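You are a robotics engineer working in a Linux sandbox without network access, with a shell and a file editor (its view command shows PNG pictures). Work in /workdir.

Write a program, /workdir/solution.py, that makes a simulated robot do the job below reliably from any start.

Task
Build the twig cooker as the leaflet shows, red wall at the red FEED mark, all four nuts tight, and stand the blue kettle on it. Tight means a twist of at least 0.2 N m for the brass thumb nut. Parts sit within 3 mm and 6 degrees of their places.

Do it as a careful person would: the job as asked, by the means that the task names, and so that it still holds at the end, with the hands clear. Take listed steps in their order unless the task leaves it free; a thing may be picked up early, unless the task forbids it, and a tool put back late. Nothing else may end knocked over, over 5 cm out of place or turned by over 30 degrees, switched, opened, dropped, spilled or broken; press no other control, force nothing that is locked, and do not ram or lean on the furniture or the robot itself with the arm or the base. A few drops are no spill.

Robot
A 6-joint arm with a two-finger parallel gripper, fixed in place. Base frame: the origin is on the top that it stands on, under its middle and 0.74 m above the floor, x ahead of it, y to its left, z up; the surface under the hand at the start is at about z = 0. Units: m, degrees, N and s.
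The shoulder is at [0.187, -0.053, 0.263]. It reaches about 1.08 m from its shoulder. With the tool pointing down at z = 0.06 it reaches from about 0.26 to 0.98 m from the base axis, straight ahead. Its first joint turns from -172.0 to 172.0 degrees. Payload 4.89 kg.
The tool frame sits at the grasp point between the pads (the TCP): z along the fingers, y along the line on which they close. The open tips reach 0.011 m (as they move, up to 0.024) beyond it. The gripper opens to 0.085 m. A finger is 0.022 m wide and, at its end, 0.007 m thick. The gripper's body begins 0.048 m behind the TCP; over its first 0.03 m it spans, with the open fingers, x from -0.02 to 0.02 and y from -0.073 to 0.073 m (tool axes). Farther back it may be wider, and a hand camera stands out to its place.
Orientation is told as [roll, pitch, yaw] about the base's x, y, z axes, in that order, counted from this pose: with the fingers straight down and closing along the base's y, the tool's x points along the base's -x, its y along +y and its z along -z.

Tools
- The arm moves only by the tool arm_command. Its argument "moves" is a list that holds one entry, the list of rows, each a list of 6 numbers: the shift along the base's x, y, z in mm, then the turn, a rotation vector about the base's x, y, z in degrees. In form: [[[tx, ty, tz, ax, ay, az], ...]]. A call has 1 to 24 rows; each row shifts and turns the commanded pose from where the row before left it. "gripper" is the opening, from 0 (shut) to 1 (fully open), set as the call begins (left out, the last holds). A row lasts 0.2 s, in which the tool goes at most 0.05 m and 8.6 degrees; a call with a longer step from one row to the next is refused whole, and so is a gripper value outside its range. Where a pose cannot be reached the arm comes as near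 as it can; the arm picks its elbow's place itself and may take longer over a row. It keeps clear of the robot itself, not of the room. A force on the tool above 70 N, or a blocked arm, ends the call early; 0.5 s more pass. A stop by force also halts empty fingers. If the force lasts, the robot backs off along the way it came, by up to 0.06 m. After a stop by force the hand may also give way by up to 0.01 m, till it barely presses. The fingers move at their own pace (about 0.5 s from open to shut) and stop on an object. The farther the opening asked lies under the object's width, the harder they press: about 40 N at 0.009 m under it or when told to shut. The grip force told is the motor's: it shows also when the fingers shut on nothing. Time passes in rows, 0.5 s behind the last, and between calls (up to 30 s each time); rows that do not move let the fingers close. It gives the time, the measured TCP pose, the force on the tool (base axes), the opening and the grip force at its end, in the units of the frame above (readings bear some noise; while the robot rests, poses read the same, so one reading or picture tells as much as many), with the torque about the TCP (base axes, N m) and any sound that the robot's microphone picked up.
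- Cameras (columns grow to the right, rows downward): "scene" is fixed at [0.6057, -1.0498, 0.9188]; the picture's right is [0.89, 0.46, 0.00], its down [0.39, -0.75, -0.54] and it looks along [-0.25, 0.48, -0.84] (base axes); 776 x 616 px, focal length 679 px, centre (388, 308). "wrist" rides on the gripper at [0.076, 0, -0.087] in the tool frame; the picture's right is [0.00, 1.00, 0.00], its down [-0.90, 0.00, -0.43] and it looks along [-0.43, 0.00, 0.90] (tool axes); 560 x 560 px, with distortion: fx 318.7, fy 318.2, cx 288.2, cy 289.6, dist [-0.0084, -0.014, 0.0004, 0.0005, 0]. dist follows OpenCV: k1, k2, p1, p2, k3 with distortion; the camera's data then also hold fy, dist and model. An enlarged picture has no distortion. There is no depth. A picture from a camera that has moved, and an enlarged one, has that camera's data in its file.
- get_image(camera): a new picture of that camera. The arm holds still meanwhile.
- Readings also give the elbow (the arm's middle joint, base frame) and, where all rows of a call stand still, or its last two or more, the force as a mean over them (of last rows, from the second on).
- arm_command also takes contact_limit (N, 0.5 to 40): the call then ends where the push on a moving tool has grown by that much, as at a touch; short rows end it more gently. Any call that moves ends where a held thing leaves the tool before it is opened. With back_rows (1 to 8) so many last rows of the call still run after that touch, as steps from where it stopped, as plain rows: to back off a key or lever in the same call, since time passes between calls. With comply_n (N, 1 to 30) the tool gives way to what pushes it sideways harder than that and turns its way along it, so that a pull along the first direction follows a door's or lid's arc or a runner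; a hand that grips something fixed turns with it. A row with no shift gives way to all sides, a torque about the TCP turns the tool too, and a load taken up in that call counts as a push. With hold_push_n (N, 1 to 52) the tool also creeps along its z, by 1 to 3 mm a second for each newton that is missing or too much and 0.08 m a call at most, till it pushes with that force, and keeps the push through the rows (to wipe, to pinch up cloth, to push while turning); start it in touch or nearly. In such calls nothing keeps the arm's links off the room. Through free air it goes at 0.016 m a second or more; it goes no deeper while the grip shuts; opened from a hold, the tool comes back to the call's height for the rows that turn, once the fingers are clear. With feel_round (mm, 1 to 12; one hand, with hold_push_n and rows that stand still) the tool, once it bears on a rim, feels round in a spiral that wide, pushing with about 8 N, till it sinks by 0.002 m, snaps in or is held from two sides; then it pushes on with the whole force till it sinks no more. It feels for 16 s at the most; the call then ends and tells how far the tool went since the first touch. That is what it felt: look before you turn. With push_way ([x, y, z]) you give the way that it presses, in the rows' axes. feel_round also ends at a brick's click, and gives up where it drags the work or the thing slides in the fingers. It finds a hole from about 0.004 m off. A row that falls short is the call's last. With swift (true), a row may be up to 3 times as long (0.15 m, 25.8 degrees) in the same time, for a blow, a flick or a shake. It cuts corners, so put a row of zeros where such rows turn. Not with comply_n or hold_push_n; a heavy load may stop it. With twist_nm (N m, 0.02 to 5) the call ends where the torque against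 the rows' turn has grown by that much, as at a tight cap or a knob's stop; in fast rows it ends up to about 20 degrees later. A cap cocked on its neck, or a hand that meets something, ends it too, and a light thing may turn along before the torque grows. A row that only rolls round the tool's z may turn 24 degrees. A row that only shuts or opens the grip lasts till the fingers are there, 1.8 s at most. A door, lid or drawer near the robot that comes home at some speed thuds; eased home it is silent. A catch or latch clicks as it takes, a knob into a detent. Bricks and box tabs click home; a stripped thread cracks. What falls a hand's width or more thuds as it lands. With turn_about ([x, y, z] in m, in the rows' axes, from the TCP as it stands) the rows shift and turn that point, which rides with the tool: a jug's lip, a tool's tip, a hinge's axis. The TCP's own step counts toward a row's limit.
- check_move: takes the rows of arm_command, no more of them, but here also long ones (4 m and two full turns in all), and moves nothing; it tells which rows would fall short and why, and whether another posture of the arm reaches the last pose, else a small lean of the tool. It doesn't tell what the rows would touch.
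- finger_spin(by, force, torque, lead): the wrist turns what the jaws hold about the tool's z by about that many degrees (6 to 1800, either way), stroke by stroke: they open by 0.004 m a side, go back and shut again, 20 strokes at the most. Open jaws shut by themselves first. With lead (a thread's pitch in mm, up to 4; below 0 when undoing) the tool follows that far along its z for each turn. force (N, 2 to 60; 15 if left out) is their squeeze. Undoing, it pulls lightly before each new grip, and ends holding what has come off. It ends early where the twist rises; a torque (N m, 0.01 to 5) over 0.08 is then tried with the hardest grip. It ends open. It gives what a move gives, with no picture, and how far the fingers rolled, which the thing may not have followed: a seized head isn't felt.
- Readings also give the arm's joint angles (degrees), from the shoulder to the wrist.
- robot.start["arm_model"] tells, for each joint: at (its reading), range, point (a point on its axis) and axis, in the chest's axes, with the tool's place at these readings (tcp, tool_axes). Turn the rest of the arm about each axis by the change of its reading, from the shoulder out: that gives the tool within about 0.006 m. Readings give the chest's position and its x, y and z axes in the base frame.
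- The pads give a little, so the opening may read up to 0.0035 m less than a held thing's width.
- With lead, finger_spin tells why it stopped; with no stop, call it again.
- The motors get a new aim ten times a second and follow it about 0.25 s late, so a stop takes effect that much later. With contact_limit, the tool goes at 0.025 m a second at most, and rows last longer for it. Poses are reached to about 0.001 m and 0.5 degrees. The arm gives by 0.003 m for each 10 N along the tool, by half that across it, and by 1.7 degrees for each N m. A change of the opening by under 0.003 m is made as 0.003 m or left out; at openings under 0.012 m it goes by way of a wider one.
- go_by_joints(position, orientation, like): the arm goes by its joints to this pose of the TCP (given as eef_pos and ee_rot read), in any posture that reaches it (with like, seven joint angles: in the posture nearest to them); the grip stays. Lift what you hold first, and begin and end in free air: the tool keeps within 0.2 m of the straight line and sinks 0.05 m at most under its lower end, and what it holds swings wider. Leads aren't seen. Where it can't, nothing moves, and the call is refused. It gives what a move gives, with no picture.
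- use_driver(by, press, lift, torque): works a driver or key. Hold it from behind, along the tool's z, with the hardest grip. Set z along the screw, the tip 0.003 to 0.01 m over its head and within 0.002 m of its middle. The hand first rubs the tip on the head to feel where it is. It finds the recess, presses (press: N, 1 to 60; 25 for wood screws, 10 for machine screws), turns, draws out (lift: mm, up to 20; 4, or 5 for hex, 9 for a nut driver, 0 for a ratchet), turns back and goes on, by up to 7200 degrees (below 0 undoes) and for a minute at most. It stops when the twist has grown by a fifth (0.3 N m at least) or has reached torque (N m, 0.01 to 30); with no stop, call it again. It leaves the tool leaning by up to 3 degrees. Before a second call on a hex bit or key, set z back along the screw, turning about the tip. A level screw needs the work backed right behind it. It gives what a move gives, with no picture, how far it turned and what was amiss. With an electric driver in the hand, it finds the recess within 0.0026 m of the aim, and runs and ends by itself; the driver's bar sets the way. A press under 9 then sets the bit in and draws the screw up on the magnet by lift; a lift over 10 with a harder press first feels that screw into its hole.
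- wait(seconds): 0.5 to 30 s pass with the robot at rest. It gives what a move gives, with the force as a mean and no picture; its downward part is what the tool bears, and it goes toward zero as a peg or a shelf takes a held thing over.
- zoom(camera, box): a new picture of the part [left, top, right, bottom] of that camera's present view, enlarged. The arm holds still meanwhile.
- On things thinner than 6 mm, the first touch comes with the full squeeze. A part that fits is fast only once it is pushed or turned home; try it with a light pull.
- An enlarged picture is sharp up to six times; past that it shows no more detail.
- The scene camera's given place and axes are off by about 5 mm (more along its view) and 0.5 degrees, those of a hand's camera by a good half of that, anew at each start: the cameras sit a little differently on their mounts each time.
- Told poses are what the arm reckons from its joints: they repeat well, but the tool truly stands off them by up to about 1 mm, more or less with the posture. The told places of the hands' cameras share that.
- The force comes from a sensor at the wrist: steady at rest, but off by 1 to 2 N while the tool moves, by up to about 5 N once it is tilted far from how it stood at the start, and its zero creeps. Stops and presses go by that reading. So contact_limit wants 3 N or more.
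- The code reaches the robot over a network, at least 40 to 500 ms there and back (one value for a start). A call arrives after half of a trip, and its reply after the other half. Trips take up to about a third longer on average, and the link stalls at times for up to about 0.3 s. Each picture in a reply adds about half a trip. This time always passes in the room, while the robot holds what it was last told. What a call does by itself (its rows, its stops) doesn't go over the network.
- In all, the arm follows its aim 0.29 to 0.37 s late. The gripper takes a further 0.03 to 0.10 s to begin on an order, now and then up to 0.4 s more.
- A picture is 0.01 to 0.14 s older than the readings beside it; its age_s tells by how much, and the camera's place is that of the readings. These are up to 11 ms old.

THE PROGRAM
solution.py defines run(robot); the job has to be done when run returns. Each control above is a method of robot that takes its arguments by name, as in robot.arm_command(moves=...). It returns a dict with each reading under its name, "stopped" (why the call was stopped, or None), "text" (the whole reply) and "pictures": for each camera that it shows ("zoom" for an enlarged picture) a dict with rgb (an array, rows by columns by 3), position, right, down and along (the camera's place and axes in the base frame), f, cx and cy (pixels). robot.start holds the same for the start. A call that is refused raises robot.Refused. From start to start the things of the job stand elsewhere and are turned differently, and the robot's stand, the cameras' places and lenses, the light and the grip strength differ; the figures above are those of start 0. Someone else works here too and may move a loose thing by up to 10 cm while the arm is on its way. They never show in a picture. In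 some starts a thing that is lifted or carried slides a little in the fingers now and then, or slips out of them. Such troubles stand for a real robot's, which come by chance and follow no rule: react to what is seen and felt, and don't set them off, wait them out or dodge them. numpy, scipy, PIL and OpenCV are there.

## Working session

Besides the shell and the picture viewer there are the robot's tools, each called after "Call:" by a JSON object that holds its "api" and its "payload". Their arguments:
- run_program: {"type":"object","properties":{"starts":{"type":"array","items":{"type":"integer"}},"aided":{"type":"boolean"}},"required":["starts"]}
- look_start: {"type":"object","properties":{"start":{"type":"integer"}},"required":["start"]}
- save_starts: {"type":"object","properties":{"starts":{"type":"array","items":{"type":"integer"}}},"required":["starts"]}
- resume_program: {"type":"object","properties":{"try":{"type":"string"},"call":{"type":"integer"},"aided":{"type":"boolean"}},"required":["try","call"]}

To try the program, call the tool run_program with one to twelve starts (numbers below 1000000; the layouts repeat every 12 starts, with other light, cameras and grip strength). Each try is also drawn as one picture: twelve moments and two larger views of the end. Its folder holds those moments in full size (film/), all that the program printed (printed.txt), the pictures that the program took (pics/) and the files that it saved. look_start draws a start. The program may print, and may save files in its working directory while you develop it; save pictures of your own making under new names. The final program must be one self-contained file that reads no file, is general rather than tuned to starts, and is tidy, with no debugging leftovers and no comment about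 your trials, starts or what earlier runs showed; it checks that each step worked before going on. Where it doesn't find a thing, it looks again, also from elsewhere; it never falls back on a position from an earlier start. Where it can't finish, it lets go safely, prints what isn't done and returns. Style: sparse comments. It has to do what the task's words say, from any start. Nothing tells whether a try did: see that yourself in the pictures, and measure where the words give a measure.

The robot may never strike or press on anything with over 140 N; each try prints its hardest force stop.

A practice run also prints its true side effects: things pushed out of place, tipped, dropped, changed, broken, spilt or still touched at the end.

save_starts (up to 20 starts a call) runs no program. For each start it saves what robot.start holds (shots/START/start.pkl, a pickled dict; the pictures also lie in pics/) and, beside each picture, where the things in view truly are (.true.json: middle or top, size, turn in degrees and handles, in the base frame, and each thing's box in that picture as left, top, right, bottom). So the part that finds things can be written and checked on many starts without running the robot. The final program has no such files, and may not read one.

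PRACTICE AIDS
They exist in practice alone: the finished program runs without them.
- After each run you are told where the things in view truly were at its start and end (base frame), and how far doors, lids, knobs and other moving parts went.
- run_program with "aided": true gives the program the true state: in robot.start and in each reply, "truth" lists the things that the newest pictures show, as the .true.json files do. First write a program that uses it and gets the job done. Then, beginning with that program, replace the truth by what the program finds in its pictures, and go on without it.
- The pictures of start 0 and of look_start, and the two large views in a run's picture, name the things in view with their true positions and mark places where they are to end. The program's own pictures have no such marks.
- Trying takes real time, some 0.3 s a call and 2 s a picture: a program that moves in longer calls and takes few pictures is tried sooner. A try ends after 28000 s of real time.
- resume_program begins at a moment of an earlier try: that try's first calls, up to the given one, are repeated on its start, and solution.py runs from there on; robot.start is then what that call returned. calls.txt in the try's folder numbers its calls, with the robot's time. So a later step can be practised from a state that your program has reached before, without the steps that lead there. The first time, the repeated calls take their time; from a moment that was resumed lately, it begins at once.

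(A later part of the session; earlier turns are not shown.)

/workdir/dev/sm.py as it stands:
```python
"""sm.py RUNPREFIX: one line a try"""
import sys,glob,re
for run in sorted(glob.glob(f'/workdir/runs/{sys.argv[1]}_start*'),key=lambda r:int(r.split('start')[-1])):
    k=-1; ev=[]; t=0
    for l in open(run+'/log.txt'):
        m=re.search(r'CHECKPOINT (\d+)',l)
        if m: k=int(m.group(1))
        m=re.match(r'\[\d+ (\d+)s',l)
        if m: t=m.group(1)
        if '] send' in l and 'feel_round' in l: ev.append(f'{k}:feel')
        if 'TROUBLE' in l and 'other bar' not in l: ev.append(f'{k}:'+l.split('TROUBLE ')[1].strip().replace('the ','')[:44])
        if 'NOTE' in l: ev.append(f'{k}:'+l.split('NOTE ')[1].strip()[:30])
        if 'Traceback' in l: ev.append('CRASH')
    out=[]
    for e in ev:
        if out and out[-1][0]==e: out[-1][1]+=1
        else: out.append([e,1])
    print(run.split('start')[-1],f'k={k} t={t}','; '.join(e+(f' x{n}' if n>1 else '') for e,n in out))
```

Call:
{"api": "run_program", "payload": {"starts": [300,301,302,303,304,305,306,307,308,309,310,311], "aided": false}}

```text
start 300: the program ran to its end; ended at 1137 s after 629 calls; force stops 0; side effects: none; picture: runs/025_start300/film.png
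truly, at the start (base frame, m): cooker hearth middle [0.278, -0.517, 0.065], turned 85.0 degrees; grooved post middle [0.353, -0.955, 0.062], turned 62.0 degrees; grooved post middle [0.377, -0.911, 0.062], turned 62.0 degrees; grooved post middle [0.292, -0.922, 0.062], turned 62.0 degrees; grooved post middle [0.315, -0.878, 0.062], turned 62.0 degrees; feed wall middle [0.393, -0.727, 0.06], turned 86.0 degrees; vented wall middle [0.343, -0.723, 0.06], turned 86.0 degrees; vented wall middle [0.293, -0.719, 0.06], turned 86.0 degrees; vented wall middle [0.243, -0.715, 0.06], turned 86.0 degrees; ash pan middle [0.446, -0.292, 0.012], turned 84.0 degrees; fire grate middle [0.448, -0.118, 0.014], turned 95.0 degrees; top plate middle [0.239, -0.276, 0.01], turned 87.0 degrees; pot bar middle [0.493, -0.735, 0.022], turned 86.0 degrees; pot bar middle [0.444, -0.731, 0.022], turned 86.0 degrees; blue billy kettle middle [0.198, -0.107, 0.06], turned 167.0 degrees; brass thumb nut middle [0.503, -0.608, 0.009], turned 83.0 degrees
truly, at the end (base frame, m): cooker hearth middle [0.277, -0.516, 0.065], turned 85.0 degrees; grooved post middle [0.326, -0.586, 0.062], turned -5.0 degrees; grooved post middle [0.336, -0.456, 0.062], turned 86.0 degrees; grooved post middle [0.196, -0.575, 0.062], turned 85.0 degrees; feed wall middle [0.331, -0.522, 0.062], turned 85.0 degrees; vented wall middle [0.26, -0.58, 0.062], turned 175.0 degrees; ash pan middle [0.266, -0.516, 0.024], turned 60.0 degrees; fire grate middle [0.267, -0.516, 0.044], turned 85.0 degrees; top plate middle [0.266, -0.515, 0.123], turned 85.0 degrees; pot bar middle [0.266, -0.515, 0.137], turned 86.0 degrees; pot bar middle [0.266, -0.515, 0.137], turned 175.0 degrees; blue billy kettle middle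 [0.267, -0.504, 0.208], turned 86.0 degrees; brass thumb nut middle [0.326, -0.586, 0.124], turned 151.0 degrees; brass thumb nut middle [0.336, -0.456, 0.124], turned 132.0 degrees; brass thumb nut middle [0.196, -0.575, 0.127], turned -174.0 degrees; brass thumb nut middle [0.207, -0.446, 0.127], turned 21.0 degrees
the nut is not where it was; trying again
this is the other bar; trying again
stopped in row 6: the held thing left the tool; the commanded pose is now the measured one; trying again
The cooker is built and the kettle stands on it.

start 301: the program ran to its end; ended at 1243 s after 587 calls; force stops 0; side effects: none; picture: runs/025_start301/film.png
truly, at the start (base frame, m): cooker hearth middle [0.309, -0.528, 0.065], turned 75.0 degrees; grooved post middle [0.358, -0.946, 0.062], turned 81.0 degrees; grooved post middle [0.366, -0.897, 0.062], turned 81.0 degrees; grooved post middle [0.289, -0.936, 0.062], turned 81.0 degrees; grooved post middle [0.297, -0.886, 0.062], turned 81.0 degrees; feed wall middle [0.385, -0.761, 0.06], turned 92.0 degrees; vented wall middle [0.335, -0.763, 0.06], turned 92.0 degrees; vented wall middle [0.285, -0.764, 0.06], turned 92.0 degrees; vented wall middle [0.235, -0.766, 0.06], turned 92.0 degrees; ash pan middle [0.429, -0.313, 0.012], turned 73.0 degrees; fire grate middle [0.429, -0.127, 0.014], turned 85.0 degrees; top plate middle [0.261, -0.284, 0.01], turned 92.0 degrees; pot bar middle [0.486, -0.758, 0.022], turned 92.0 degrees; pot bar middle [0.436, -0.76, 0.022], turned 92.0 degrees; blue billy kettle middle [0.25, -0.092, 0.06], turned 161.0 degrees; brass thumb nut middle [0.496, -0.598, 0.009], turned 87.0 degrees
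truly, at the end (base frame, m): cooker hearth middle [0.309, -0.527, 0.065], turned 75.0 degrees; grooved post middle [0.344, -0.604, 0.062], turned -14.0 degrees; grooved post middle [0.378, -0.479, 0.062], turned 75.0 degrees; grooved post middle [0.219, -0.57, 0.062], turned 74.0 degrees; feed wall middle [0.361, -0.542, 0.062], turned 75.0 degrees; vented wall middle [0.281, -0.588, 0.062], turned 165.0 degrees; vented wall middle [0.236, -0.508, 0.062], turned 75.0 degrees; ash pan middle [0.299, -0.524, 0.024], turned 43.0 degrees; fire grate middle [0.298, -0.524, 0.044], turned 74.0 degrees; top plate middle [0.298, -0.524, 0.121], turned 164.0 degrees; pot bar middle [0.298, -0.525, 0.135], turned 74.0 degrees; pot bar middle [0.299, -0.525, 0.135], turned 164.0 degrees; blue billy kettle middle [0.301, -0.514, 0.206], turned 74.0 degrees; brass thumb nut middle [0.344, -0.604, 0.124], turned 41.0 degrees; brass thumb nut middle [0.378, -0.479, 0.124], turned 29.0 degrees; brass thumb nut middle [0.253, -0.444, 0.124], turned 51.0 degrees
The cooker is built and the kettle stands on it.

start 302: the program ran to its end; ended at 1150 s after 598 calls; force stops 0; side effects: none; picture: runs/025_start302/film.png
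truly, at the start (base frame, m): cooker hearth middle [0.506, -0.31, 0.065], turned 8.0 degrees; grooved post middle [0.083, -0.489, 0.062], turned 9.0 degrees; grooved post middle [0.133, -0.481, 0.062], turned 9.0 degrees; grooved post middle [0.072, -0.42, 0.062], turned 9.0 degrees; grooved post middle [0.121, -0.412, 0.062], turned 9.0 degrees; feed wall middle [0.241, -0.401, 0.06], turned 3.0 degrees; vented wall middle [0.238, -0.351, 0.06], turned 3.0 degrees; vented wall middle [0.235, -0.302, 0.06], turned 3.0 degrees; vented wall middle [0.232, -0.252, 0.06], turned 3.0 degrees; ash pan middle [0.684, -0.443, 0.012], turned 2.0 degrees; fire grate middle [0.835, -0.45, 0.014], turned 12.0 degrees; top plate middle [0.713, -0.235, 0.01], turned -1.0 degrees; pot bar middle [0.246, -0.502, 0.022], turned 3.0 degrees; pot bar middle [0.243, -0.452, 0.022], turned 3.0 degrees; blue billy kettle middle [0.89, -0.28, 0.06], turned 72.0 degrees; brass thumb nut middle [0.36, -0.416, 0.009], turned 6.0 degrees
truly, at the end (base frame, m): cooker hearth middle [0.505, -0.309, 0.065], turned 8.0 degrees; grooved post middle [0.578, -0.353, 0.062], turned 98.0 degrees; grooved post middle [0.449, -0.372, 0.062], turned 8.0 degrees; grooved post middle [0.43, -0.243, 0.062], turned 98.0 degrees; grooved post middle [0.559, -0.224, 0.062], turned 8.0 degrees; feed wall middle [0.514, -0.362, 0.062], turned 8.0 degrees; vented wall middle [0.568, -0.289, 0.062], turned -82.0 degrees; vented wall middle [0.44, -0.308, 0.062], turned -82.0 degrees; ash pan middle [0.504, -0.298, 0.024], turned -30.0 degrees; fire grate middle [0.504, -0.298, 0.044], turned 9.0 degrees; top plate middle [0.504, -0.298, 0.121], turned 8.0 degrees; pot bar middle [0.504, -0.298, 0.135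], turned 8.0 degrees; pot bar middle [0.504, -0.298, 0.135], turned -82.0 degrees; blue billy kettle middle [0.514, -0.296, 0.206], turned 8.0 degrees; brass thumb nut middle [0.43, -0.243, 0.124], turned -33.0 degrees; brass thumb nut middle [0.559, -0.224, 0.124], turned -75.0 degrees
The cooker is built and the kettle stands on it.

start 303: the program ran to its end; ended at 1234 s after 618 calls; force stops 0; side effects: none; picture: runs/025_start303/film.png
truly, at the start (base frame, m): cooker hearth middle [0.554, 0.098, 0.065], turned 46.0 degrees; grooved post middle [0.329, -0.225, 0.062], turned 49.0 degrees; grooved post middle [0.362, -0.187, 0.062], turned 49.0 degrees; grooved post middle [0.276, -0.179, 0.062], turned 49.0 degrees; grooved post middle [0.309, -0.141, 0.062], turned 49.0 degrees; feed wall middle [0.419, -0.069, 0.06], turned 37.0 degrees; vented wall middle [0.389, -0.029, 0.06], turned 37.0 degrees; vented wall middle [0.359, 0.011, 0.06], turned 37.0 degrees; vented wall middle [0.329, 0.051, 0.06], turned 37.0 degrees; ash pan middle [0.821, 0.165, 0.012], turned 49.0 degrees; fire grate middle [0.872, 0.337, 0.014], turned 20.0 degrees; top plate middle [0.66, 0.303, 0.01], turned 48.0 degrees; pot bar middle [0.48, -0.15, 0.022], turned 37.0 degrees; pot bar middle [0.45, -0.11, 0.022], turned 37.0 degrees; blue billy kettle middle [0.728, 0.49, 0.06], turned 135.0 degrees; brass thumb nut middle [0.606, -0.088, 0.009], turned 35.0 degrees
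truly, at the end (base frame, m): cooker hearth middle [0.553, 0.098, 0.065], turned 46.0 degrees; grooved post middle [0.637, 0.108, 0.062], turned 136.0 degrees; grooved post middle [0.547, 0.013, 0.062], turned 46.0 degrees; grooved post middle [0.453, 0.104, 0.062], turned 136.0 degrees; feed wall middle [0.592, 0.061, 0.062], turned 46.0 degrees; vented wall middle [0.591, 0.153, 0.062], turned -44.0 degrees; vented wall middle [0.5, 0.058, 0.062], turned -44.0 degrees; ash pan middle [0.545, 0.106, 0.024], turned 20.0 degrees; top plate middle [0.545, 0.106, 0.121], turned 46.0 degrees; pot bar middle [0.545, 0.106, 0.135], turned 46.0 degrees; pot bar middle [0.546, 0.107, 0.135], turned -44.0 degrees; blue billy kettle middle [0.552, 0.113, 0.206], turned 46.0 degrees; brass thumb nut middle [0.453, 0.103, 0.124], turned 27.0 degrees; brass thumb nut middle [0.543, 0.197, 0.124], turned 137.0 degrees; brass thumb nut middle [0.637, 0.107, 0.124], turned 43.0 degrees; brass thumb nut middle [0.547, 0.014, 0.124], turned -35.0 degrees
this is the other bar; trying again
The cooker is built and the kettle stands on it.

start 304: the program ran to its end; ended at 1301 s after 623 calls; force stops 0; side effects: none; picture: runs/025_start304/film.png
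truly, at the start (base frame, m): cooker hearth middle [0.316, -0.539, 0.065], turned 83.0 degrees; grooved post middle [0.314, -0.902, 0.062], turned 100.0 degrees; grooved post middle [0.305, -0.852, 0.062], turned 100.0 degrees; grooved post middle [0.245, -0.914, 0.062], turned 100.0 degrees; grooved post middle [0.236, -0.865, 0.062], turned 100.0 degrees; feed wall middle [0.32, -0.722, 0.06], turned 85.0 degrees; vented wall middle [0.27, -0.718, 0.06], turned 85.0 degrees; vented wall middle [0.22, -0.714, 0.06], turned 85.0 degrees; vented wall middle [0.17, -0.71, 0.06], turned 85.0 degrees; ash pan middle [0.409, -0.331, 0.012], turned 91.0 degrees; fire grate middle [0.457, -0.166, 0.014], turned 82.0 degrees; top plate middle [0.226, -0.326, 0.01], turned 88.0 degrees; pot bar middle [0.42, -0.73, 0.022], turned 85.0 degrees; pot bar middle [0.371, -0.726, 0.022], turned 85.0 degrees; blue billy kettle middle [0.271, -0.122, 0.06], turned -170.0 degrees; brass thumb nut middle [0.483, -0.67, 0.009], turned 126.0 degrees
truly, at the end (base frame, m): cooker hearth middle [0.316, -0.538, 0.065], turned 83.0 degrees; grooved post middle [0.361, -0.61, 0.062], turned 85.0 degrees; grooved post middle [0.377, -0.48, 0.062], turned 83.0 degrees; grooved post middle [0.233, -0.594, 0.062], turned 83.0 degrees; feed wall middle [0.369, -0.545, 0.062], turned 83.0 degrees; vented wall middle [0.297, -0.603, 0.062], turned 173.0 degrees; fire grate middle [0.305, -0.538, 0.044], turned 83.0 degrees; top plate middle [0.305, -0.536, 0.123], turned 83.0 degrees; pot bar middle [0.305, -0.536, 0.137], turned 83.0 degrees; pot bar middle [0.305, -0.536, 0.137], turned 173.0 degrees; blue billy kettle middle [0.306, -0.527, 0.208], turned 84.0 degrees; brass thumb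 nut middle [0.362, -0.609, 0.124], turned 164.0 degrees; brass thumb nut middle [0.377, -0.48, 0.124], turned -179.0 degrees; brass thumb nut middle [0.248, -0.465, 0.127], turned 46.0 degrees; brass thumb nut middle [0.233, -0.594, 0.127], turned 37.0 degrees; slotted block middle [0.295, -0.72, 0.016], turned 85.0 degrees
the grate is not where it was; trying again
The cooker is built and the kettle stands on it.

start 305: the program ran to its end; ended at 1240 s after 661 calls; force stops 0; side effects: none; picture: runs/025_start305/film.png
truly, at the start (base frame, m): cooker hearth middle [0.547, 0.149, 0.065], turned 40.0 degrees; grooved post middle [0.332, -0.212, 0.062], turned 34.0 degrees; grooved post middle [0.373, -0.184, 0.062], turned 34.0 degrees; grooved post middle [0.293, -0.154, 0.062], turned 34.0 degrees; grooved post middle [0.334, -0.126, 0.062], turned 34.0 degrees; feed wall middle [0.439, -0.052, 0.06], turned 44.0 degrees; vented wall middle [0.404, -0.016, 0.06], turned 44.0 degrees; vented wall middle [0.37, 0.02, 0.06], turned 44.0 degrees; vented wall middle [0.335, 0.057, 0.06], turned 44.0 degrees; ash pan middle [0.787, 0.158, 0.012], turned 49.0 degrees; fire grate middle [0.934, 0.323, 0.014], turned 55.0 degrees; top plate middle [0.698, 0.312, 0.01], turned 39.0 degrees; pot bar middle [0.508, -0.125, 0.022], turned 44.0 degrees; pot bar middle [0.474, -0.089, 0.022], turned 44.0 degrees; blue billy kettle middle [0.755, 0.506, 0.06], turned 129.0 degrees; brass thumb nut middle [0.636, 0.032, 0.009], turned 24.0 degrees
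truly, at the end (base frame, m): cooker hearth middle [0.545, 0.148, 0.065], turned 40.0 degrees; grooved post middle [0.63, 0.149, 0.062], turned -139.0 degrees; grooved post middle [0.53, 0.065, 0.062], turned 41.0 degrees; grooved post middle [0.546, 0.248, 0.062], turned 132.0 degrees; feed wall middle [0.581, 0.108, 0.062], turned 39.0 degrees; vented wall middle [0.587, 0.199, 0.062], turned -50.0 degrees; vented wall middle [0.488, 0.116, 0.062], turned -50.0 degrees; fire grate middle [0.538, 0.157, 0.044], turned 40.0 degrees; top plate middle [0.538, 0.157, 0.121], turned 40.0 degrees; pot bar middle [0.538, 0.157, 0.135], turned 40.0 degrees; pot bar middle [0.538, 0.157, 0.135], turned -50.0 degrees; blue billy kettle middle [0.546, 0.163, 0.206], turned 39.0 degrees; brass thumb nut middle [0.546, 0.248, 0.124], turned -81.0 degrees; brass thumb nut middle [0.63, 0.149, 0.124], turned 45.0 degrees; brass thumb nut middle [0.447, 0.165, 0.124], turned 6.0 degrees; brass thumb nut middle [0.53, 0.065, 0.124], turned -43.0 degrees
this is the other bar; trying again
the arm did not get to [0.76  0.498 0.295]: stopped in row 6: the held thing left the tool; the commanded pose is now the measured one; trying again
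the kettle is not where it was; trying again
The cooker is built and the kettle stands on it.

start 306: the program ran to its end; ended at 1754 s after 777 calls; force stops 0; side effects: none; picture: runs/025_start306/film.png
truly, at the start (base frame, m): cooker hearth middle [0.324, -0.52, 0.065], turned 97.0 degrees; grooved post middle [0.37, -0.939, 0.062], turned 72.0 degrees; grooved post middle [0.385, -0.891, 0.062], turned 72.0 degrees; grooved post middle [0.303, -0.918, 0.062], turned 72.0 degrees; grooved post middle [0.318, -0.87, 0.062], turned 72.0 degrees; feed wall middle [0.398, -0.741, 0.06], turned 97.0 degrees; vented wall middle [0.349, -0.747, 0.06], turned 97.0 degrees; vented wall middle [0.299, -0.753, 0.06], turned 97.0 degrees; vented wall middle [0.249, -0.76, 0.06], turned 97.0 degrees; ash pan middle [0.462, -0.314, 0.012], turned 85.0 degrees; fire grate middle [0.416, -0.128, 0.014], turned 83.0 degrees; top plate middle [0.239, -0.307, 0.01], turned 107.0 degrees; pot bar middle [0.499, -0.729, 0.022], turned 97.0 degrees; pot bar middle [0.449, -0.735, 0.022], turned 97.0 degrees; blue billy kettle middle [0.24, -0.138, 0.06], turned 179.0 degrees; brass thumb nut middle [0.472, -0.601, 0.009], turned 88.0 degrees
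truly, at the end (base frame, m): cooker hearth middle [0.324, -0.52, 0.065], turned 96.0 degrees; grooved post middle [0.385, -0.578, 0.062], turned 6.0 degrees; grooved post middle [0.371, -0.449, 0.062], turned 96.0 degrees; grooved post middle [0.241, -0.463, 0.062], turned 96.0 degrees; grooved post middle [0.256, -0.592, 0.062], turned 96.0 degrees; feed wall middle [0.378, -0.514, 0.062], turned 96.0 degrees; vented wall middle [0.307, -0.456, 0.062], turned -174.0 degrees; vented wall middle [0.321, -0.585, 0.062], turned -173.0 degrees; ash pan middle [0.314, -0.52, 0.024], turned 56.0 degrees; fire grate middle [0.313, -0.521, 0.044], turned 97.0 degrees; top plate middle [0.313, -0.521, 0.121], turned -174.0 degrees; pot bar middle [0.313, -0.52, 0.135], turned 97.0 degrees; pot bar middle [0.313, -0.521, 0.135], turned -173.0 degrees; blue billy kettle middle [0.312, -0.51, 0.206], turned 97.0 degrees; brass thumb nut middle [0.37, -0.449, 0.124], turned 52.0 degrees; brass thumb nut middle [0.241, -0.464, 0.124], turned 80.0 degrees
the arm did not get to [ 0.313 -0.521  0.197]: stopped in row 9: the held thing left the tool; the commanded pose is now the measured one; trying again
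the grate is not where it was; trying again
stopped in row 8: the held thing left the tool; the commanded pose is now the measured one; trying again
the arm did not get to [ 0.473 -0.432  0.19 ]: stopped in row 6: the held thing left the tool; the commanded pose is now the measured one; trying again
the arm did not get to [ 0.418 -0.112  0.186]: stopped in row 24: the held thing left the tool; the commanded pose is now the measured one; trying again
the nut had fallen over; trying again
the nut had fallen over; trying again
stopped in row 6: the held thing left the tool; the commanded pose is now the measured one; trying again
The cooker is built and the kettle stands on it.

start 307: the program ran to its end; ended at 1290 s after 591 calls; force stops 0; side effects: none; picture: runs/025_start307/film.png
truly, at the start (base frame, m): cooker hearth middle [0.323, -0.534, 0.065], turned 97.0 degrees; grooved post middle [0.426, -0.9, 0.062], turned 101.0 degrees; grooved post middle [0.416, -0.85, 0.062], turned 101.0 degrees; grooved post middle [0.357, -0.913, 0.062], turned 101.0 degrees; grooved post middle [0.347, -0.863, 0.062], turned 101.0 degrees; feed wall middle [0.378, -0.72, 0.06], turned 98.0 degrees; vented wall middle [0.329, -0.727, 0.06], turned 98.0 degrees; vented wall middle [0.279, -0.734, 0.06], turned 98.0 degrees; vented wall middle [0.23, -0.741, 0.06], turned 98.0 degrees; ash pan middle [0.441, -0.304, 0.012], turned 84.0 degrees; fire grate middle [0.46, -0.15, 0.014], turned 78.0 degrees; top plate middle [0.235, -0.319, 0.01], turned 79.0 degrees; pot bar middle [0.479, -0.706, 0.022], turned 98.0 degrees; pot bar middle [0.429, -0.713, 0.022], turned 98.0 degrees; blue billy kettle middle [0.299, -0.125, 0.06], turned -179.0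 degrees; brass thumb nut middle [0.496, -0.612, 0.009], turned 85.0 degrees
truly, at the end (base frame, m): cooker hearth middle [0.323, -0.534, 0.065], turned 96.0 degrees; grooved post middle [0.384, -0.592, 0.062], turned 96.0 degrees; grooved post middle [0.239, -0.478, 0.062], turned 97.0 degrees; grooved post middle [0.369, -0.463, 0.062], turned 97.0 degrees; grooved post middle [0.255, -0.607, 0.062], turned 96.0 degrees; feed wall middle [0.377, -0.528, 0.062], turned 97.0 degrees; vented wall middle [0.305, -0.47, 0.062], turned -173.0 degrees; vented wall middle [0.319, -0.6, 0.062], turned -174.0 degrees; ash pan middle [0.311, -0.535, 0.024], turned 48.0 degrees; top plate middle [0.311, -0.535, 0.121], turned 96.0 degrees; pot bar middle [0.311, -0.535, 0.135], turned 97.0 degrees; pot bar middle [0.311, -0.535, 0.135], turned -174.0 degrees; blue billy kettle middle [0.31, -0.525, 0.206], turned 96.0 degrees; brass thumb nut middle [0.384, -0.592, 0.124], turned 70.0 degrees; brass thumb nut middle [0.369, -0.463, 0.124], turned 72.0 degrees; brass thumb nut middle [0.255, -0.607, 0.124], turned -177.0 degrees
The cooker is built and the kettle stands on it.

start 308: the program ran to its end; ended at 1172 s after 608 calls; force stops 0; side effects: none; picture: runs/025_start308/film.png
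truly, at the start (base frame, m): cooker hearth middle [0.296, -0.52, 0.065], turned 77.0 degrees; grooved post middle [0.38, -0.939, 0.062], turned 69.0 degrees; grooved post middle [0.398, -0.893, 0.062], turned 69.0 degrees; grooved post middle [0.314, -0.914, 0.062], turned 69.0 degrees; grooved post middle [0.332, -0.867, 0.062], turned 69.0 degrees; feed wall middle [0.379, -0.745, 0.06], turned 99.0 degrees; vented wall middle [0.33, -0.753, 0.06], turned 99.0 degrees; vented wall middle [0.28, -0.761, 0.06], turned 99.0 degrees; vented wall middle [0.231, -0.769, 0.06], turned 99.0 degrees; ash pan middle [0.43, -0.321, 0.012], turned 75.0 degrees; fire grate middle [0.419, -0.12, 0.014], turned 103.0 degrees; top plate middle [0.237, -0.3, 0.01], turned 75.0 degrees; pot bar middle [0.479, -0.728, 0.022], turned 99.0 degrees; pot bar middle [0.43, -0.736, 0.022], turned 99.0 degrees; blue billy kettle middle [0.212, -0.092, 0.06], turned -166.0 degrees; brass thumb nut middle [0.499, -0.631, 0.009], turned 87.0 degrees
truly, at the end (base frame, m): cooker hearth middle [0.296, -0.518, 0.065], turned 77.0 degrees; grooved post middle [0.335, -0.594, 0.062], turned -12.0 degrees; grooved post middle [0.364, -0.467, 0.062], turned 77.0 degrees; grooved post middle [0.207, -0.565, 0.062], turned 76.0 degrees; feed wall middle [0.349, -0.53, 0.062], turned 77.0 degrees; vented wall middle [0.272, -0.58, 0.062], turned 167.0 degrees; ash pan middle [0.286, -0.515, 0.024], turned 54.0 degrees; fire grate middle [0.286, -0.516, 0.044], turned 77.0 degrees; top plate middle [0.286, -0.516, 0.121], turned 77.0 degrees; pot bar middle [0.286, -0.516, 0.135], turned 77.0 degrees; pot bar middle [0.286, -0.516, 0.135], turned 167.0 degrees; blue billy kettle middle [0.288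, -0.505, 0.206], turned 78.0 degrees; brass thumb nut middle [0.334, -0.594, 0.124], turned 71.0 degrees; brass thumb nut middle [0.363, -0.467, 0.124], turned 33.0 degrees; brass thumb nut middle [0.237, -0.438, 0.124], turned 36.0 degrees; brass thumb nut middle [0.208, -0.565, 0.124], turned 29.0 degrees
The cooker is built and the kettle stands on it.

start 309: the program ran to its end; ended at 1497 s after 667 calls; force stops 0; side effects: none; picture: runs/025_start309/film.png
truly, at the start (base frame, m): cooker hearth middle [0.289, -0.531, 0.065], turned 104.0 degrees; grooved post middle [0.281, -0.898, 0.062], turned 99.0 degrees; grooved post middle [0.273, -0.849, 0.062], turned 99.0 degrees; grooved post middle [0.212, -0.909, 0.062], turned 99.0 degrees; grooved post middle [0.204, -0.86, 0.062], turned 99.0 degrees; feed wall middle [0.345, -0.735, 0.06], turned 83.0 degrees; vented wall middle [0.295, -0.728, 0.06], turned 83.0 degrees; vented wall middle [0.246, -0.722, 0.06], turned 83.0 degrees; vented wall middle [0.196, -0.715, 0.06], turned 83.0 degrees; ash pan middle [0.4, -0.316, 0.012], turned 90.0 degrees; fire grate middle [0.435, -0.122, 0.014], turned 79.0 degrees; top plate middle [0.227, -0.301, 0.01], turned 73.0 degrees; pot bar middle [0.445, -0.748, 0.022], turned 83.0 degrees; pot bar middle [0.395, -0.741, 0.022], turned 83.0 degrees; blue billy kettle middle [0.231, -0.085, 0.06], turned 153.0 degrees; brass thumb nut middle [0.469, -0.635, 0.009], turned 87.0 degrees
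truly, at the end (base frame, m): cooker hearth middle [0.288, -0.53, 0.065], turned 104.0 degrees; grooved post middle [0.356, -0.58, 0.062], turned 103.0 degrees; grooved post middle [0.199, -0.485, 0.062], turned 103.0 degrees; grooved post middle [0.325, -0.454, 0.062], turned 105.0 degrees; grooved post middle [0.23, -0.611, 0.062], turned 104.0 degrees; feed wall middle [0.341, -0.517, 0.062], turned 104.0 degrees; vented wall middle [0.262, -0.47, 0.062], turned 14.0 degrees; vented wall middle [0.293, -0.596, 0.062], turned 14.0 degrees; vented wall middle [0.215, -0.547, 0.062], turned 104.0 degrees; ash pan middle [0.277, -0.533, 0.024], turned 55.0 degrees; fire grate middle [0.278, -0.533, 0.044], turned 104.0 degrees; top plate middle [0.278, -0.533, 0.121], turned 14.0 degrees; pot bar middle [0.428, -0.702, 0.012], turned 81.0 degrees; pot bar middle [0.395, -0.741, 0.022], turned 83.0 degrees; blue billy kettle middle [0.231, -0.085, 0.06], turned 153.0 degrees; brass thumb nut middle [0.356, -0.58, 0.124], turned 76.0 degrees
the arm did not get to [ 0.444 -0.746  0.209]: stopped in row 5: the held thing left the tool; the commanded pose is now the measured one; trying again
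the bar with its notch up is not where it was; trying again
this is the other bar; trying again
this is the other bar; trying again
this is the other bar; trying again
this is the other bar; trying again
this is the other bar; trying again
the bar with its notch up is not where it was; trying again
the bar with its notch up is not to be found; trying again
the bar with its notch up is not to be found; trying again
the bar with its notch up is not to be found; trying again
the bar with its notch up is not where it was
giving up. Not done: bar with its notch up, bar with its notch down, kettle

start 310: the program ran to its end; ended at 1192 s after 625 calls; force stops 0; side effects: none; picture: runs/025_start310/film.png
truly, at the start (base frame, m): cooker hearth middle [0.293, -0.542, 0.065], turned 85.0 degrees; grooved post middle [0.319, -0.915, 0.062], turned 97.0 degrees; grooved post middle [0.313, -0.866, 0.062], turned 97.0 degrees; grooved post middle [0.25, -0.924, 0.062], turned 97.0 degrees; grooved post middle [0.243, -0.875, 0.062], turned 97.0 degrees; feed wall middle [0.361, -0.732, 0.06], turned 103.0 degrees; vented wall middle [0.312, -0.743, 0.06], turned 103.0 degrees; vented wall middle [0.263, -0.754, 0.06], turned 103.0 degrees; vented wall middle [0.215, -0.765, 0.06], turned 103.0 degrees; ash pan middle [0.42, -0.311, 0.012], turned 102.0 degrees; fire grate middle [0.456, -0.132, 0.014], turned 76.0 degrees; top plate middle [0.246, -0.288, 0.01], turned 95.0 degrees; pot bar middle [0.46, -0.71, 0.022], turned 103.0 degrees; pot bar middle [0.411, -0.721, 0.022], turned 103.0 degrees; blue billy kettle middle [0.198, -0.089, 0.06], turned -158.0 degrees; brass thumb nut middle [0.46, -0.611, 0.009], turned 82.0 degrees
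truly, at the end (base frame, m): cooker hearth middle [0.293, -0.54, 0.065], turned 85.0 degrees; grooved post middle [0.341, -0.61, 0.062], turned 85.0 degrees; grooved post middle [0.353, -0.481, 0.062], turned 85.0 degrees; grooved post middle [0.211, -0.598, 0.062], turned 85.0 degrees; feed wall middle [0.347, -0.547, 0.062], turned 85.0 degrees; vented wall middle [0.288, -0.475, 0.062], turned 175.0 degrees; vented wall middle [0.276, -0.604, 0.062], turned 175.0 degrees; ash pan middle [0.282, -0.54, 0.024], turned 77.0 degrees; fire grate middle [0.282, -0.539, 0.044], turned 85.0 degrees; top plate middle [0.282, -0.539, 0.121], turned 84.0 degrees; pot bar middle [0.282, -0.539, 0.135], turned 85.0 degrees; pot bar middle [0.282, -0.539, 0.135], turned 175.0 degrees; blue billy kettle middle [0.283, -0.528, 0.206], turned 85.0 degrees; brass thumb nut middle [0.341, -0.61, 0.124], turned 74.0 degrees; brass thumb nut middle [0.353, -0.481, 0.124], turned 70.0 degrees; brass thumb nut middle [0.223, -0.469, 0.124], turned 174.0 degrees
The cooker is built and the kettle stands on it.

start 311: the program ran to its end; ended at 1377 s after 666 calls; force stops 0; side effects: none; picture: runs/025_start311/film.png
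truly, at the start (base frame, m): cooker hearth middle [0.305, -0.512, 0.065], turned 115.0 degrees; grooved post middle [0.371, -0.902, 0.062], turned 117.0 degrees; grooved post middle [0.348, -0.857, 0.062], turned 117.0 degrees; grooved post middle [0.308, -0.934, 0.062], turned 117.0 degrees; grooved post middle [0.286, -0.889, 0.062], turned 117.0 degrees; feed wall middle [0.343, -0.736, 0.06], turned 94.0 degrees; vented wall middle [0.293, -0.74, 0.06], turned 94.0 degrees; vented wall middle [0.244, -0.744, 0.06], turned 94.0 degrees; vented wall middle [0.194, -0.748, 0.06], turned 94.0 degrees; ash pan middle [0.44, -0.315, 0.012], turned 90.0 degrees; fire grate middle [0.456, -0.174, 0.014], turned 81.0 degrees; top plate middle [0.255, -0.282, 0.01], turned 96.0 degrees; pot bar middle [0.444, -0.728, 0.022], turned 94.0 degrees; pot bar middle [0.394, -0.732, 0.022], turned 94.0 degrees; blue billy kettle middle [0.214, -0.095, 0.06], turned 160.0 degrees; brass thumb nut middle [0.494, -0.617, 0.009], turned 97.0 degrees
truly, at the end (base frame, m): cooker hearth middle [0.305, -0.511, 0.065], turned 115.0 degrees; grooved post middle [0.326, -0.429, 0.062], turned 116.0 degrees; grooved post middle [0.264, -0.603, 0.062], turned 115.0 degrees; grooved post middle [0.381, -0.548, 0.062], turned 115.0 degrees; grooved post middle [0.208, -0.485, 0.062], turned 116.0 degrees; feed wall middle [0.353, -0.489, 0.062], turned 115.0 degrees; vented wall middle [0.268, -0.456, 0.062], turned 25.0 degrees; vented wall middle [0.323, -0.575, 0.062], turned 25.0 degrees; fire grate middle [0.295, -0.516, 0.044], turned 111.0 degrees; top plate middle [0.295, -0.516, 0.121], turned 25.0 degrees; pot bar middle [0.296, -0.516, 0.135], turned 116.0 degrees;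 pot bar middle [0.296, -0.516, 0.135], turned 25.0 degrees; blue billy kettle middle [0.29, -0.506, 0.206], turned 116.0 degrees; brass thumb nut middle [0.381, -0.547, 0.124], turned 85.0 degrees; brass thumb nut middle [0.326, -0.429, 0.124], turned 29.0 degrees; brass thumb nut middle [0.208, -0.485, 0.124], turned 65.0 degrees
the grate is not where it was; trying again
the arm did not get to [ 0.239 -0.1    0.295]: stopped in row 5: the held thing left the tool; the commanded pose is now the measured one; trying again
the kettle is not where it was; trying again
The cooker is built and the kettle stands on it.
```

```bash
cd /workdir && ls runs/025_start300 runs/025_start300/film; ls runs/025_start300/pics | wc -l; sed -n 1,6p runs/025_start300/calls.txt | cut -c1-300; grep -c . runs/025_start300/calls.txt
```

```text
runs/025_start300:
calls.txt
film
film.png
pics
printed.txt
solution.py

runs/025_start300/film:
00_0s.png
01_33s.png
02_88s.png
03_129s.png
04_185s.png
05_263s.png
06_409s.png
07_566s.png
08_698s.png
09_819s.png
10_1011s.png
11_1137s.png
406
1 1.1 s arm_command
2 2.1 s arm_command
3 3.0 s arm_command
4 3.9 s arm_command
5 4.8 s arm_command
6 5.7 s arm_command
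629
```

View /workdir/runs/025_start300/film.png

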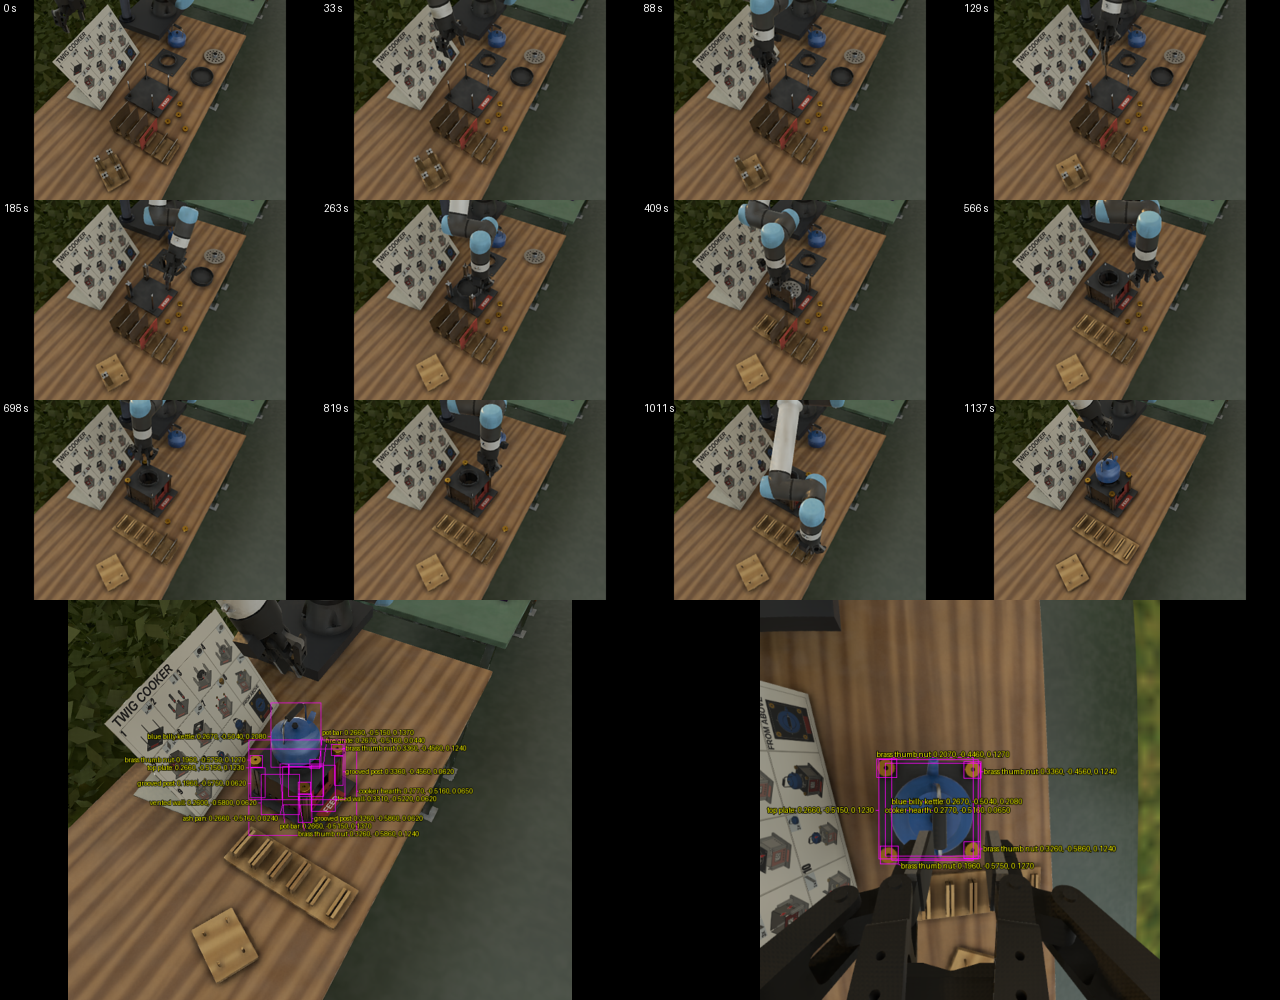

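```bash
cd /workdir && ls runs/025_start300/pics | sed -n 1,12p; cat runs/025_start300/pics/$(ls runs/025_start300/pics | grep json | sed -n 60p); awk '$2>280 && $2<440' runs/025_start300/calls.txt | awk '{printf "%s:%s:%s ",$1,$2,substr($4,1,4)}'; echo; python dev/sm.py 024 | grep -o "6:[a-z ]*"; grep -h -A400 "CHECKPOINT 6" runs/02[04]_*/log.txt | grep -E "CHECKPOINT [67]$|bottom|wall_edges.*placed" | awk '/CHECKPOINT 6/{p=1;next} /CHECKPOINT 7/{p=0; print ""} p{ $1="";$2=""; printf "%s |", $0}' | sed -E 's/fit wall_edges \([^)]*\)//g' | cut -c1-260
```

```text
000_scene.json
000_scene.png
000_wrist.json
000_wrist.png
011_scene.json
011_scene.png
015_wrist.json
015_wrist.png
017_zoom.json
017_zoom.png
020_zoom.json
020_zoom.png
{"position": [0.2311, -0.4474, 0.1918], "right": [0.8976, 0.4409, 0.0039], "down": [0.3956, -0.8093, 0.4344], "along": [0.1947, -0.3884, -0.9007], "f": 462.3, "cx": 266.2, "cy": 272.0, "age_s": 0.032}165:283.0:arm_ 166:283.1:zoom 167:288.7:arm_ 168:289.8:arm_ 169:289.8:zoom 170:292.2:arm_ 171:292.2:zoom 172:293.6:arm_ 173:295.9:arm_ 174:296.0:zoom 175:298.5:arm_ 176:302.6:arm_ 177:304.3:arm_ 178:304.4:zoom 179:305.1:get_ 180:306.6:arm_ 181:308.1:arm_ 182:309.6:arm_ 183:311.1:arm_ 184:312.6:arm_ 185:314.1:arm_ 186:314.2:zoom 187:318.5:arm_ 188:320.0:arm_ 189:321.3:arm_ 190:323.2:arm_ 191:323.2:zoom 192:325.6:arm_ 193:325.7:zoom 194:328.8:arm_ 195:328.9:zoom 196:331.2:arm_ 197:331.3:zoom 198:332.9:arm_ 199:335.1:arm_ 200:335.2:zoom 201:337.3:arm_ 202:339.6:arm_ 203:340.4:arm_ 204:340.5:zoom 205:340.7:get_ 206:342.3:arm_ 207:343.8:arm_ 208:345.3:arm_ 209:346.8:arm_ 210:348.3:arm_ 211:349.8:arm_ 212:349.8:zoom 213:355.5:arm_ 214:360.9:arm_ 215:364.9:arm_ 216:367.6:arm_ 217:368.9:arm_ 218:370.0:arm_ 219:370.0:zoom 220:372.8:arm_ 221:372.8:zoom 222:376.1:arm_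 223:376.2:zoom 224:379.3:arm_ 225:379.4:zoom 226:381.8:arm_ 227:381.8:zoom 228:383.2:arm_ 229:385.4:arm_ 230:385.5:zoom 231:387.6:arm_ 232:391.3:arm_ 233:392.2:arm_ 234:392.2:zoom 235:392.4:get_ 236:394.0:arm_ 237:394.1:zoom 238:399.7:arm_ 239:405.0:arm_ 240:408.9:arm_ 241:414.4:arm_ 242:416.8:arm_ 243:418.1:arm_ 244:419.8:arm_ 245:419.8:zoom 246:423.6:arm_ 247:423.7:zoom 248:426.9:arm_ 249:426.9:zoom 250:429.4:arm_ 251:429.5:zoom 252:431.0:arm_ 253:433.3:arm_ 254:433.4:zoom 255:435.4:arm_ 256:439.1:arm_ 
6:second look
6: held thing left tool
6:second look
  bottom (-0.40 64.50 11.76 | -0.18 0.15 -0.25) |   1.0 shot 66 placed (0.12 0.08 0.22 | -0.01 -0.04 -0.28) TRUE [ 0.3 0.4 -0.3] tilt 0 |
  bottom (0.29 64.11 11.21 | -0.21 0.07 -0.28) |   1.0 shot 67 placed (-0.00 -0.06 0.76 | 0.00 0.00 -0.28) TRUE [-0.3 0.3 -0.7] tilt 0 |
  bottom (0.42 64.96 11.63 | 0.01 -0.15 0.17) |   1.0 shot 81 placed (0.00 -0.33 0.49 | 0.02 0.01 0.30) TRUE [ 0.5 0.8 -0.9] tilt 0 |
  bottom (0.13 64.29 11.57 | 0.33 0.09 0.42) |   1.0 shot 74 placed (0.00 -0.20 0.51 | 0.01 0.01 0.01) TRUE [-0.3 1.1 -0.3] tilt 0 |
  bottom (-0.37 65.02 11.41 | 0.16 -0.09 0.18) |   0.98 shot 71 placed (0.15 -0.54 3.42 | 0.04 0.06 0.09) TRUE [-1. 0. -3.3] tilt 0 |
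  bottom (-0.13 65.30 11.78 | 0.04 0.10 0.13) |   1.0 shot 67 placed (-0.00 0.38 0.84 | -0.03 0.00 0.14) TRUE [ 1. -0. -0.3] tilt 0 |
  bottom (0.04 65.26 12.30 | 0.14 -0.01 0.13) |   1.0 shot 66 placed (0.01 0.22 2.92 | -0.02 0.00 0.11) TRUE [-1.1 0.2 -2.3] tilt 0 |
  bottom (-0.46 65.34 134.60 | 0.16 0.28 -0.06) |  bottom (-4.38 65.67 119.14 | -0.04 3.38 -0.06) |  bottom (-4.24 62.14 96.02 | -0.44 4.18 0.64) |  bottom (-0.46 64.80 112.47 | 0.17 0.07 -0.23) |  bottom (0.78 65.09 105.66 | -0.21 2.68 -0.03) |  bottom (4.65 
  bottom (-0.17 66.05 11.98 | -0.07 0.05 0.15) |   1.0 shot 66 placed (-0.00 0.84 0.82 | -0.06 -0.00 0.10) TRUE [ 0.5 -0.3 -0.5] tilt 0 |
  bottom (0.32 64.80 14.24 | 0.02 -0.01 -0.06) |   0.98 shot 66 placed (0.09 0.10 -0.02 | -0.01 0.07 -0.07) TRUE [-0.6 -1.2 0.3] tilt 0 |
  bottom (-0.41 65.40 11.37 | 0.23 0.17 0.17) |   0.95 shot 66 placed (0.34 0.30 -0.94 | -0.02 0.08 0.15) TRUE [-0.4 0.2 0.5] tilt 0 |
  bottom (0.14 65.88 11.47 | 0.14 -0.10 0.33) |   1.0 shot 66 placed (0.01 0.38 2.84 | -0.02 -0.00 0.32) TRUE [ 0.2 -0.1 -2.5] tilt 0 |
  bottom (-0.27 64.67 11.23 | -0.11 0.15 -0.22) |   1.0 shot 74 placed (0.01 0.06 2.32 | -0.00 -0.01 -0.22) TRUE [-0.4 0.4 -2.7] tilt 0 |
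  bottom (0.13 64.31 15.82 | -0.10 0.01 0.33) |   1.0 shot 73 placed (0.00 -0.31 0.98 | 0.02 -0.01 0.32) TRUE [-0.6 -0.6 -0.5] tilt 0 |   0.89 shot 74 placed (-0.01 -0.32 0.58 | 0.01 -0.22 0.31) TRUE [-0.4 -0.5 -0.1] tilt 0 |
  bottom (-0.91 65.37 12.06 | 0.10 0.13 -0.15) |   0.95 shot 74 placed (-0.62 0.36 0.18 | -0.03 -0.00 -0.16) TRUE [ 0.3 -0. 0.2] tilt 0 |
  bottom (0.08 65.50 11.63 | 0.20 -0.11 -0.30) |   1.0 shot 71 placed (0.00 0.29 0.84 | -0.02 0.00 -0.34) TRUE [-0.8 0.8 -1.8] tilt 0 |
  bottom (0.07 65.18 11.67 | 0.05 -0.07 0.18) |   0.85 shot 66 placed (-0.00 0.05 1.24 | -0.00 -0.01 0.11) TRUE [ 0.6 0.7 -1.4] tilt 0 |
  bottom (-0.41 64.77 11.43 | -0.26 0.20 0.08) |   1.0 shot 73 placed (0.00 0.02 0.25 | -0.00 0.01 0.02) TRUE [ 0.8 -0.3 0.1] tilt 0 |
  bottom (-0.52 64.90 12.07 | 0.10 -0.09 0.10) |   1.0 shot 66 placed (0.01 -0.22 3.06 | 0.01 -0.00 0.10) TRUE [ 0.7 -0.6 -2.9] tilt 0 |
  bottom (-0.36 64.63 18.68 | 0.12 0.17 -0.08) |   1.0 shot 75 placed (-0.03 0.08 -0.07 | -0.00 -0.04 0.07) TRUE [0.9 0.5 0.1] tilt 0 |   0.9 shot 76 placed (-0.02 0.05 -0.25 | -0.03 -0.03 0.07) TRUE [0.9 0.5 0.3] tilt 0 |
  bottom (0.41 65.80 11.95 | 0.22 -0.12 -0.04) |   0.93 shot 66 placed (0.77 0.51 0.11 | -0.04 0.03 -0.02) TRUE [-0.2 -1. 0.5] tilt 0 |
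  bottom (-0.16 65.17 11.80 | 0.16 -0.00 0.04) |   1.0 shot 66 placed (-0.00 0.30 -0.05 | -0.02 -0.00 0.04) TRUE [-0.5 -0.1 0.1] tilt 0 |
  bottom (-0.72 65.42 11.67 | 0.26 0.19 0.01) |   1.0 shot 66 placed (-0.57 -0.00 -0.13 | 0.00 -0.10 0.06) TRUE [ 0.1 -0.9 0. ] tilt 0 |
```

```bash
cd /workdir && cat > solution.py <<'E'
def run(robot):
    s = robot.start
    print(s['eef_pos'], s['wrist_force'], s['grip_width'], s['text'][:400])
    robot.arm_command(moves=[[[0, 0, 0, 0, 0, 0]] * 2], gripper=0.21)
    robot.arm_command(moves=[[[0, 0, 20, 0, 0, 0]] * 8])
    for camera in ('wrist', 'scene'):
        r = robot.get_image(camera=camera)
        t = r['truth']
        print([(x['name'], x['centre'], x['yaw'], x['tilt']) for x in (t if isinstance(t, list) else t.get('things', [])) if 'centre' in x and ('wall' in x['name'] or 'post' in x['name'])])
E
python - <<'E'
import cv2,numpy as np
ims=[cv2.imread(f'/workdir/runs/025_start300/pics/{n}_zoom.png') for n in ('200','204','212','219','221','245')]
ims=[cv2.resize(np.clip(i*1.5,0,255).astype('uint8'),(560,560)) for i in ims]
cv2.imwrite('/workdir/v/a.png',np.vstack([np.hstack(ims[:3]),np.hstack(ims[3:])]))
E
```

```text
[ WARN:0@0.010] global loadsave.cpp:275 findDecoder imread_('/workdir/runs/025_start300/pics/200_zoom.png'): can't open/read file: check file path/integrity
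[ WARN:0@0.010] global loadsave.cpp:275 findDecoder imread_('/workdir/runs/025_start300/pics/204_zoom.png'): can't open/read file: check file path/integrity
[ WARN:0@0.010] global loadsave.cpp:275 findDecoder imread_('/workdir/runs/025_start300/pics/212_zoom.png'): can't open/read file: check file path/integrity
[ WARN:0@0.010] global loadsave.cpp:275 findDecoder imread_('/workdir/runs/025_start300/pics/219_zoom.png'): can't open/read file: check file path/integrity
[ WARN:0@0.010] global loadsave.cpp:275 findDecoder imread_('/workdir/runs/025_start300/pics/221_zoom.png'): can't open/read file: check file path/integrity
[ WARN:0@0.010] global loadsave.cpp:275 findDecoder imread_('/workdir/runs/025_start300/pics/245_zoom.png'): can't open/read file: check file path/integrity
Traceback (most recent call last):
  File "<stdin>", line 3, in <module>
TypeError: unsupported operand type(s) for *: 'NoneType' and 'float'
```

Call:
{"api": "resume_program", "payload": {"try": "025_start300", "call": 216, "aided": true}}

```text
start 300: the program ran to its end; ended at 371 s after 4 calls; force stops 0; side effects: none; picture: runs/026_start300/film.png
truly, at the start (base frame, m): cooker hearth middle [0.278, -0.517, 0.065], turned 85.0 degrees; grooved post middle [0.353, -0.955, 0.062], turned 62.0 degrees; grooved post middle [0.377, -0.911, 0.062], turned 62.0 degrees; grooved post middle [0.292, -0.922, 0.062], turned 62.0 degrees; grooved post middle [0.315, -0.878, 0.062], turned 62.0 degrees; feed wall middle [0.393, -0.727, 0.06], turned 86.0 degrees; vented wall middle [0.343, -0.723, 0.06], turned 86.0 degrees; vented wall middle [0.293, -0.719, 0.06], turned 86.0 degrees; vented wall middle [0.243, -0.715, 0.06], turned 86.0 degrees; ash pan middle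 [0.446, -0.292, 0.012], turned 84.0 degrees; fire grate middle [0.448, -0.118, 0.014], turned 95.0 degrees; top plate middle [0.239, -0.276, 0.01], turned 87.0 degrees; pot bar middle [0.493, -0.735, 0.022], turned 86.0 degrees; pot bar middle [0.444, -0.731, 0.022], turned 86.0 degrees; blue billy kettle middle [0.198, -0.107, 0.06], turned 167.0 degrees; brass thumb nut middle [0.503, -0.608, 0.009], turned 83.0 degrees
truly, at the end (base frame, m): cooker hearth middle [0.278, -0.517, 0.065], turned 85.0 degrees; grooved post middle [0.326, -0.586, 0.062], turned -5.0 degrees; grooved post middle [0.336, -0.457, 0.062], turned 85.0 degrees; grooved post middle [0.207, -0.446, 0.062], turned -4.0 degrees; grooved post middle [0.197, -0.575, 0.062], turned 89.0 degrees; feed wall middle [0.393, -0.727, 0.06], turned 85.0 degrees; vented wall middle [0.343, -0.723, 0.06], turned 86.0 degrees; vented wall middle [0.293, -0.719, 0.06], turned 85.0 degrees; vented wall middle [0.202, -0.51, 0.062], turned 85.0 degrees; ash pan middle [0.266, -0.516, 0.024], turned 60.0 degrees; fire grate middle [0.267, -0.516, 0.044], turned 85.0 degrees; top plate middle [0.239, -0.276, 0.01], turned 87.0 degrees; pot bar middle [0.492, -0.735, 0.022], turned 86.0 degrees; pot bar middle [0.443, -0.731, 0.022], turned 86.0 degrees; blue billy kettle middle [0.198, -0.107, 0.06], turned 167.0 degrees; brass thumb nut middle [0.503, -0.608, 0.009], turned 83.0 degrees
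[0.2007, -0.5113, 0.1312] [1.0, 0.1, 0.5] 0.002 time_s: 367.6
eef_pos: [0.2007, -0.5113, 0.1312]
ee_rot: [-0.9, -0.3, -95.4]
wrist_force: [1.0, 0.1, 0.5]
torque: [-0.11, 0.03, 0.02]
grip_width: 0.002
gripper_force: 21.9
joint angles: [-88.8, 20.4, 0.0, 117.0, 137.5, 90.9, 6.6]
elbow: [0.0699, -0.1481, 0.6611]
joints allow a turn about the tool's z of: [160.0, -180.0]
chest position: [-0.0001, -0.0001, 0.2629]
chest axes: [[1.0, 0.0, 0.0], [0.0,
[('grooved post', [0.326, -0.586, 0.062], -5.0, 0), ('grooved post', [0.336, -0.457, 0.062], 85.0, 0), ('grooved post', [0.207, -0.446, 0.062], -4.0, 0), ('grooved post', [0.197, -0.575, 0.062], 89.0, 0), ('feed wall', [0.393, -0.727, 0.06], 85.0, 0), ('vented wall', [0.343, -0.723, 0.06], 86.0, 0), ('vented wall', [0.293, -0.719, 0.06], 85.0, 0), ('vented wall', [0.202, -0.51, 0.062], 85.0, 0)]
[('grooved post', [0.326, -0.586, 0.062], -5.0, 0), ('grooved post', [0.336, -0.457, 0.062], 85.0, 0), ('grooved post', [0.207, -0.446, 0.062], -4.0, 0), ('grooved post', [0.197, -0.575, 0.062], 89.0, 0), ('feed wall', [0.393, -0.727, 0.06], 85.0, 0), ('vented wall', [0.343, -0.723, 0.06], 86.0, 0), ('vented wall', [0.293, -0.719, 0.06], 85.0, 0), ('vented wall', [0.202, -0.51, 0.062], 85.0, 0)]
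```

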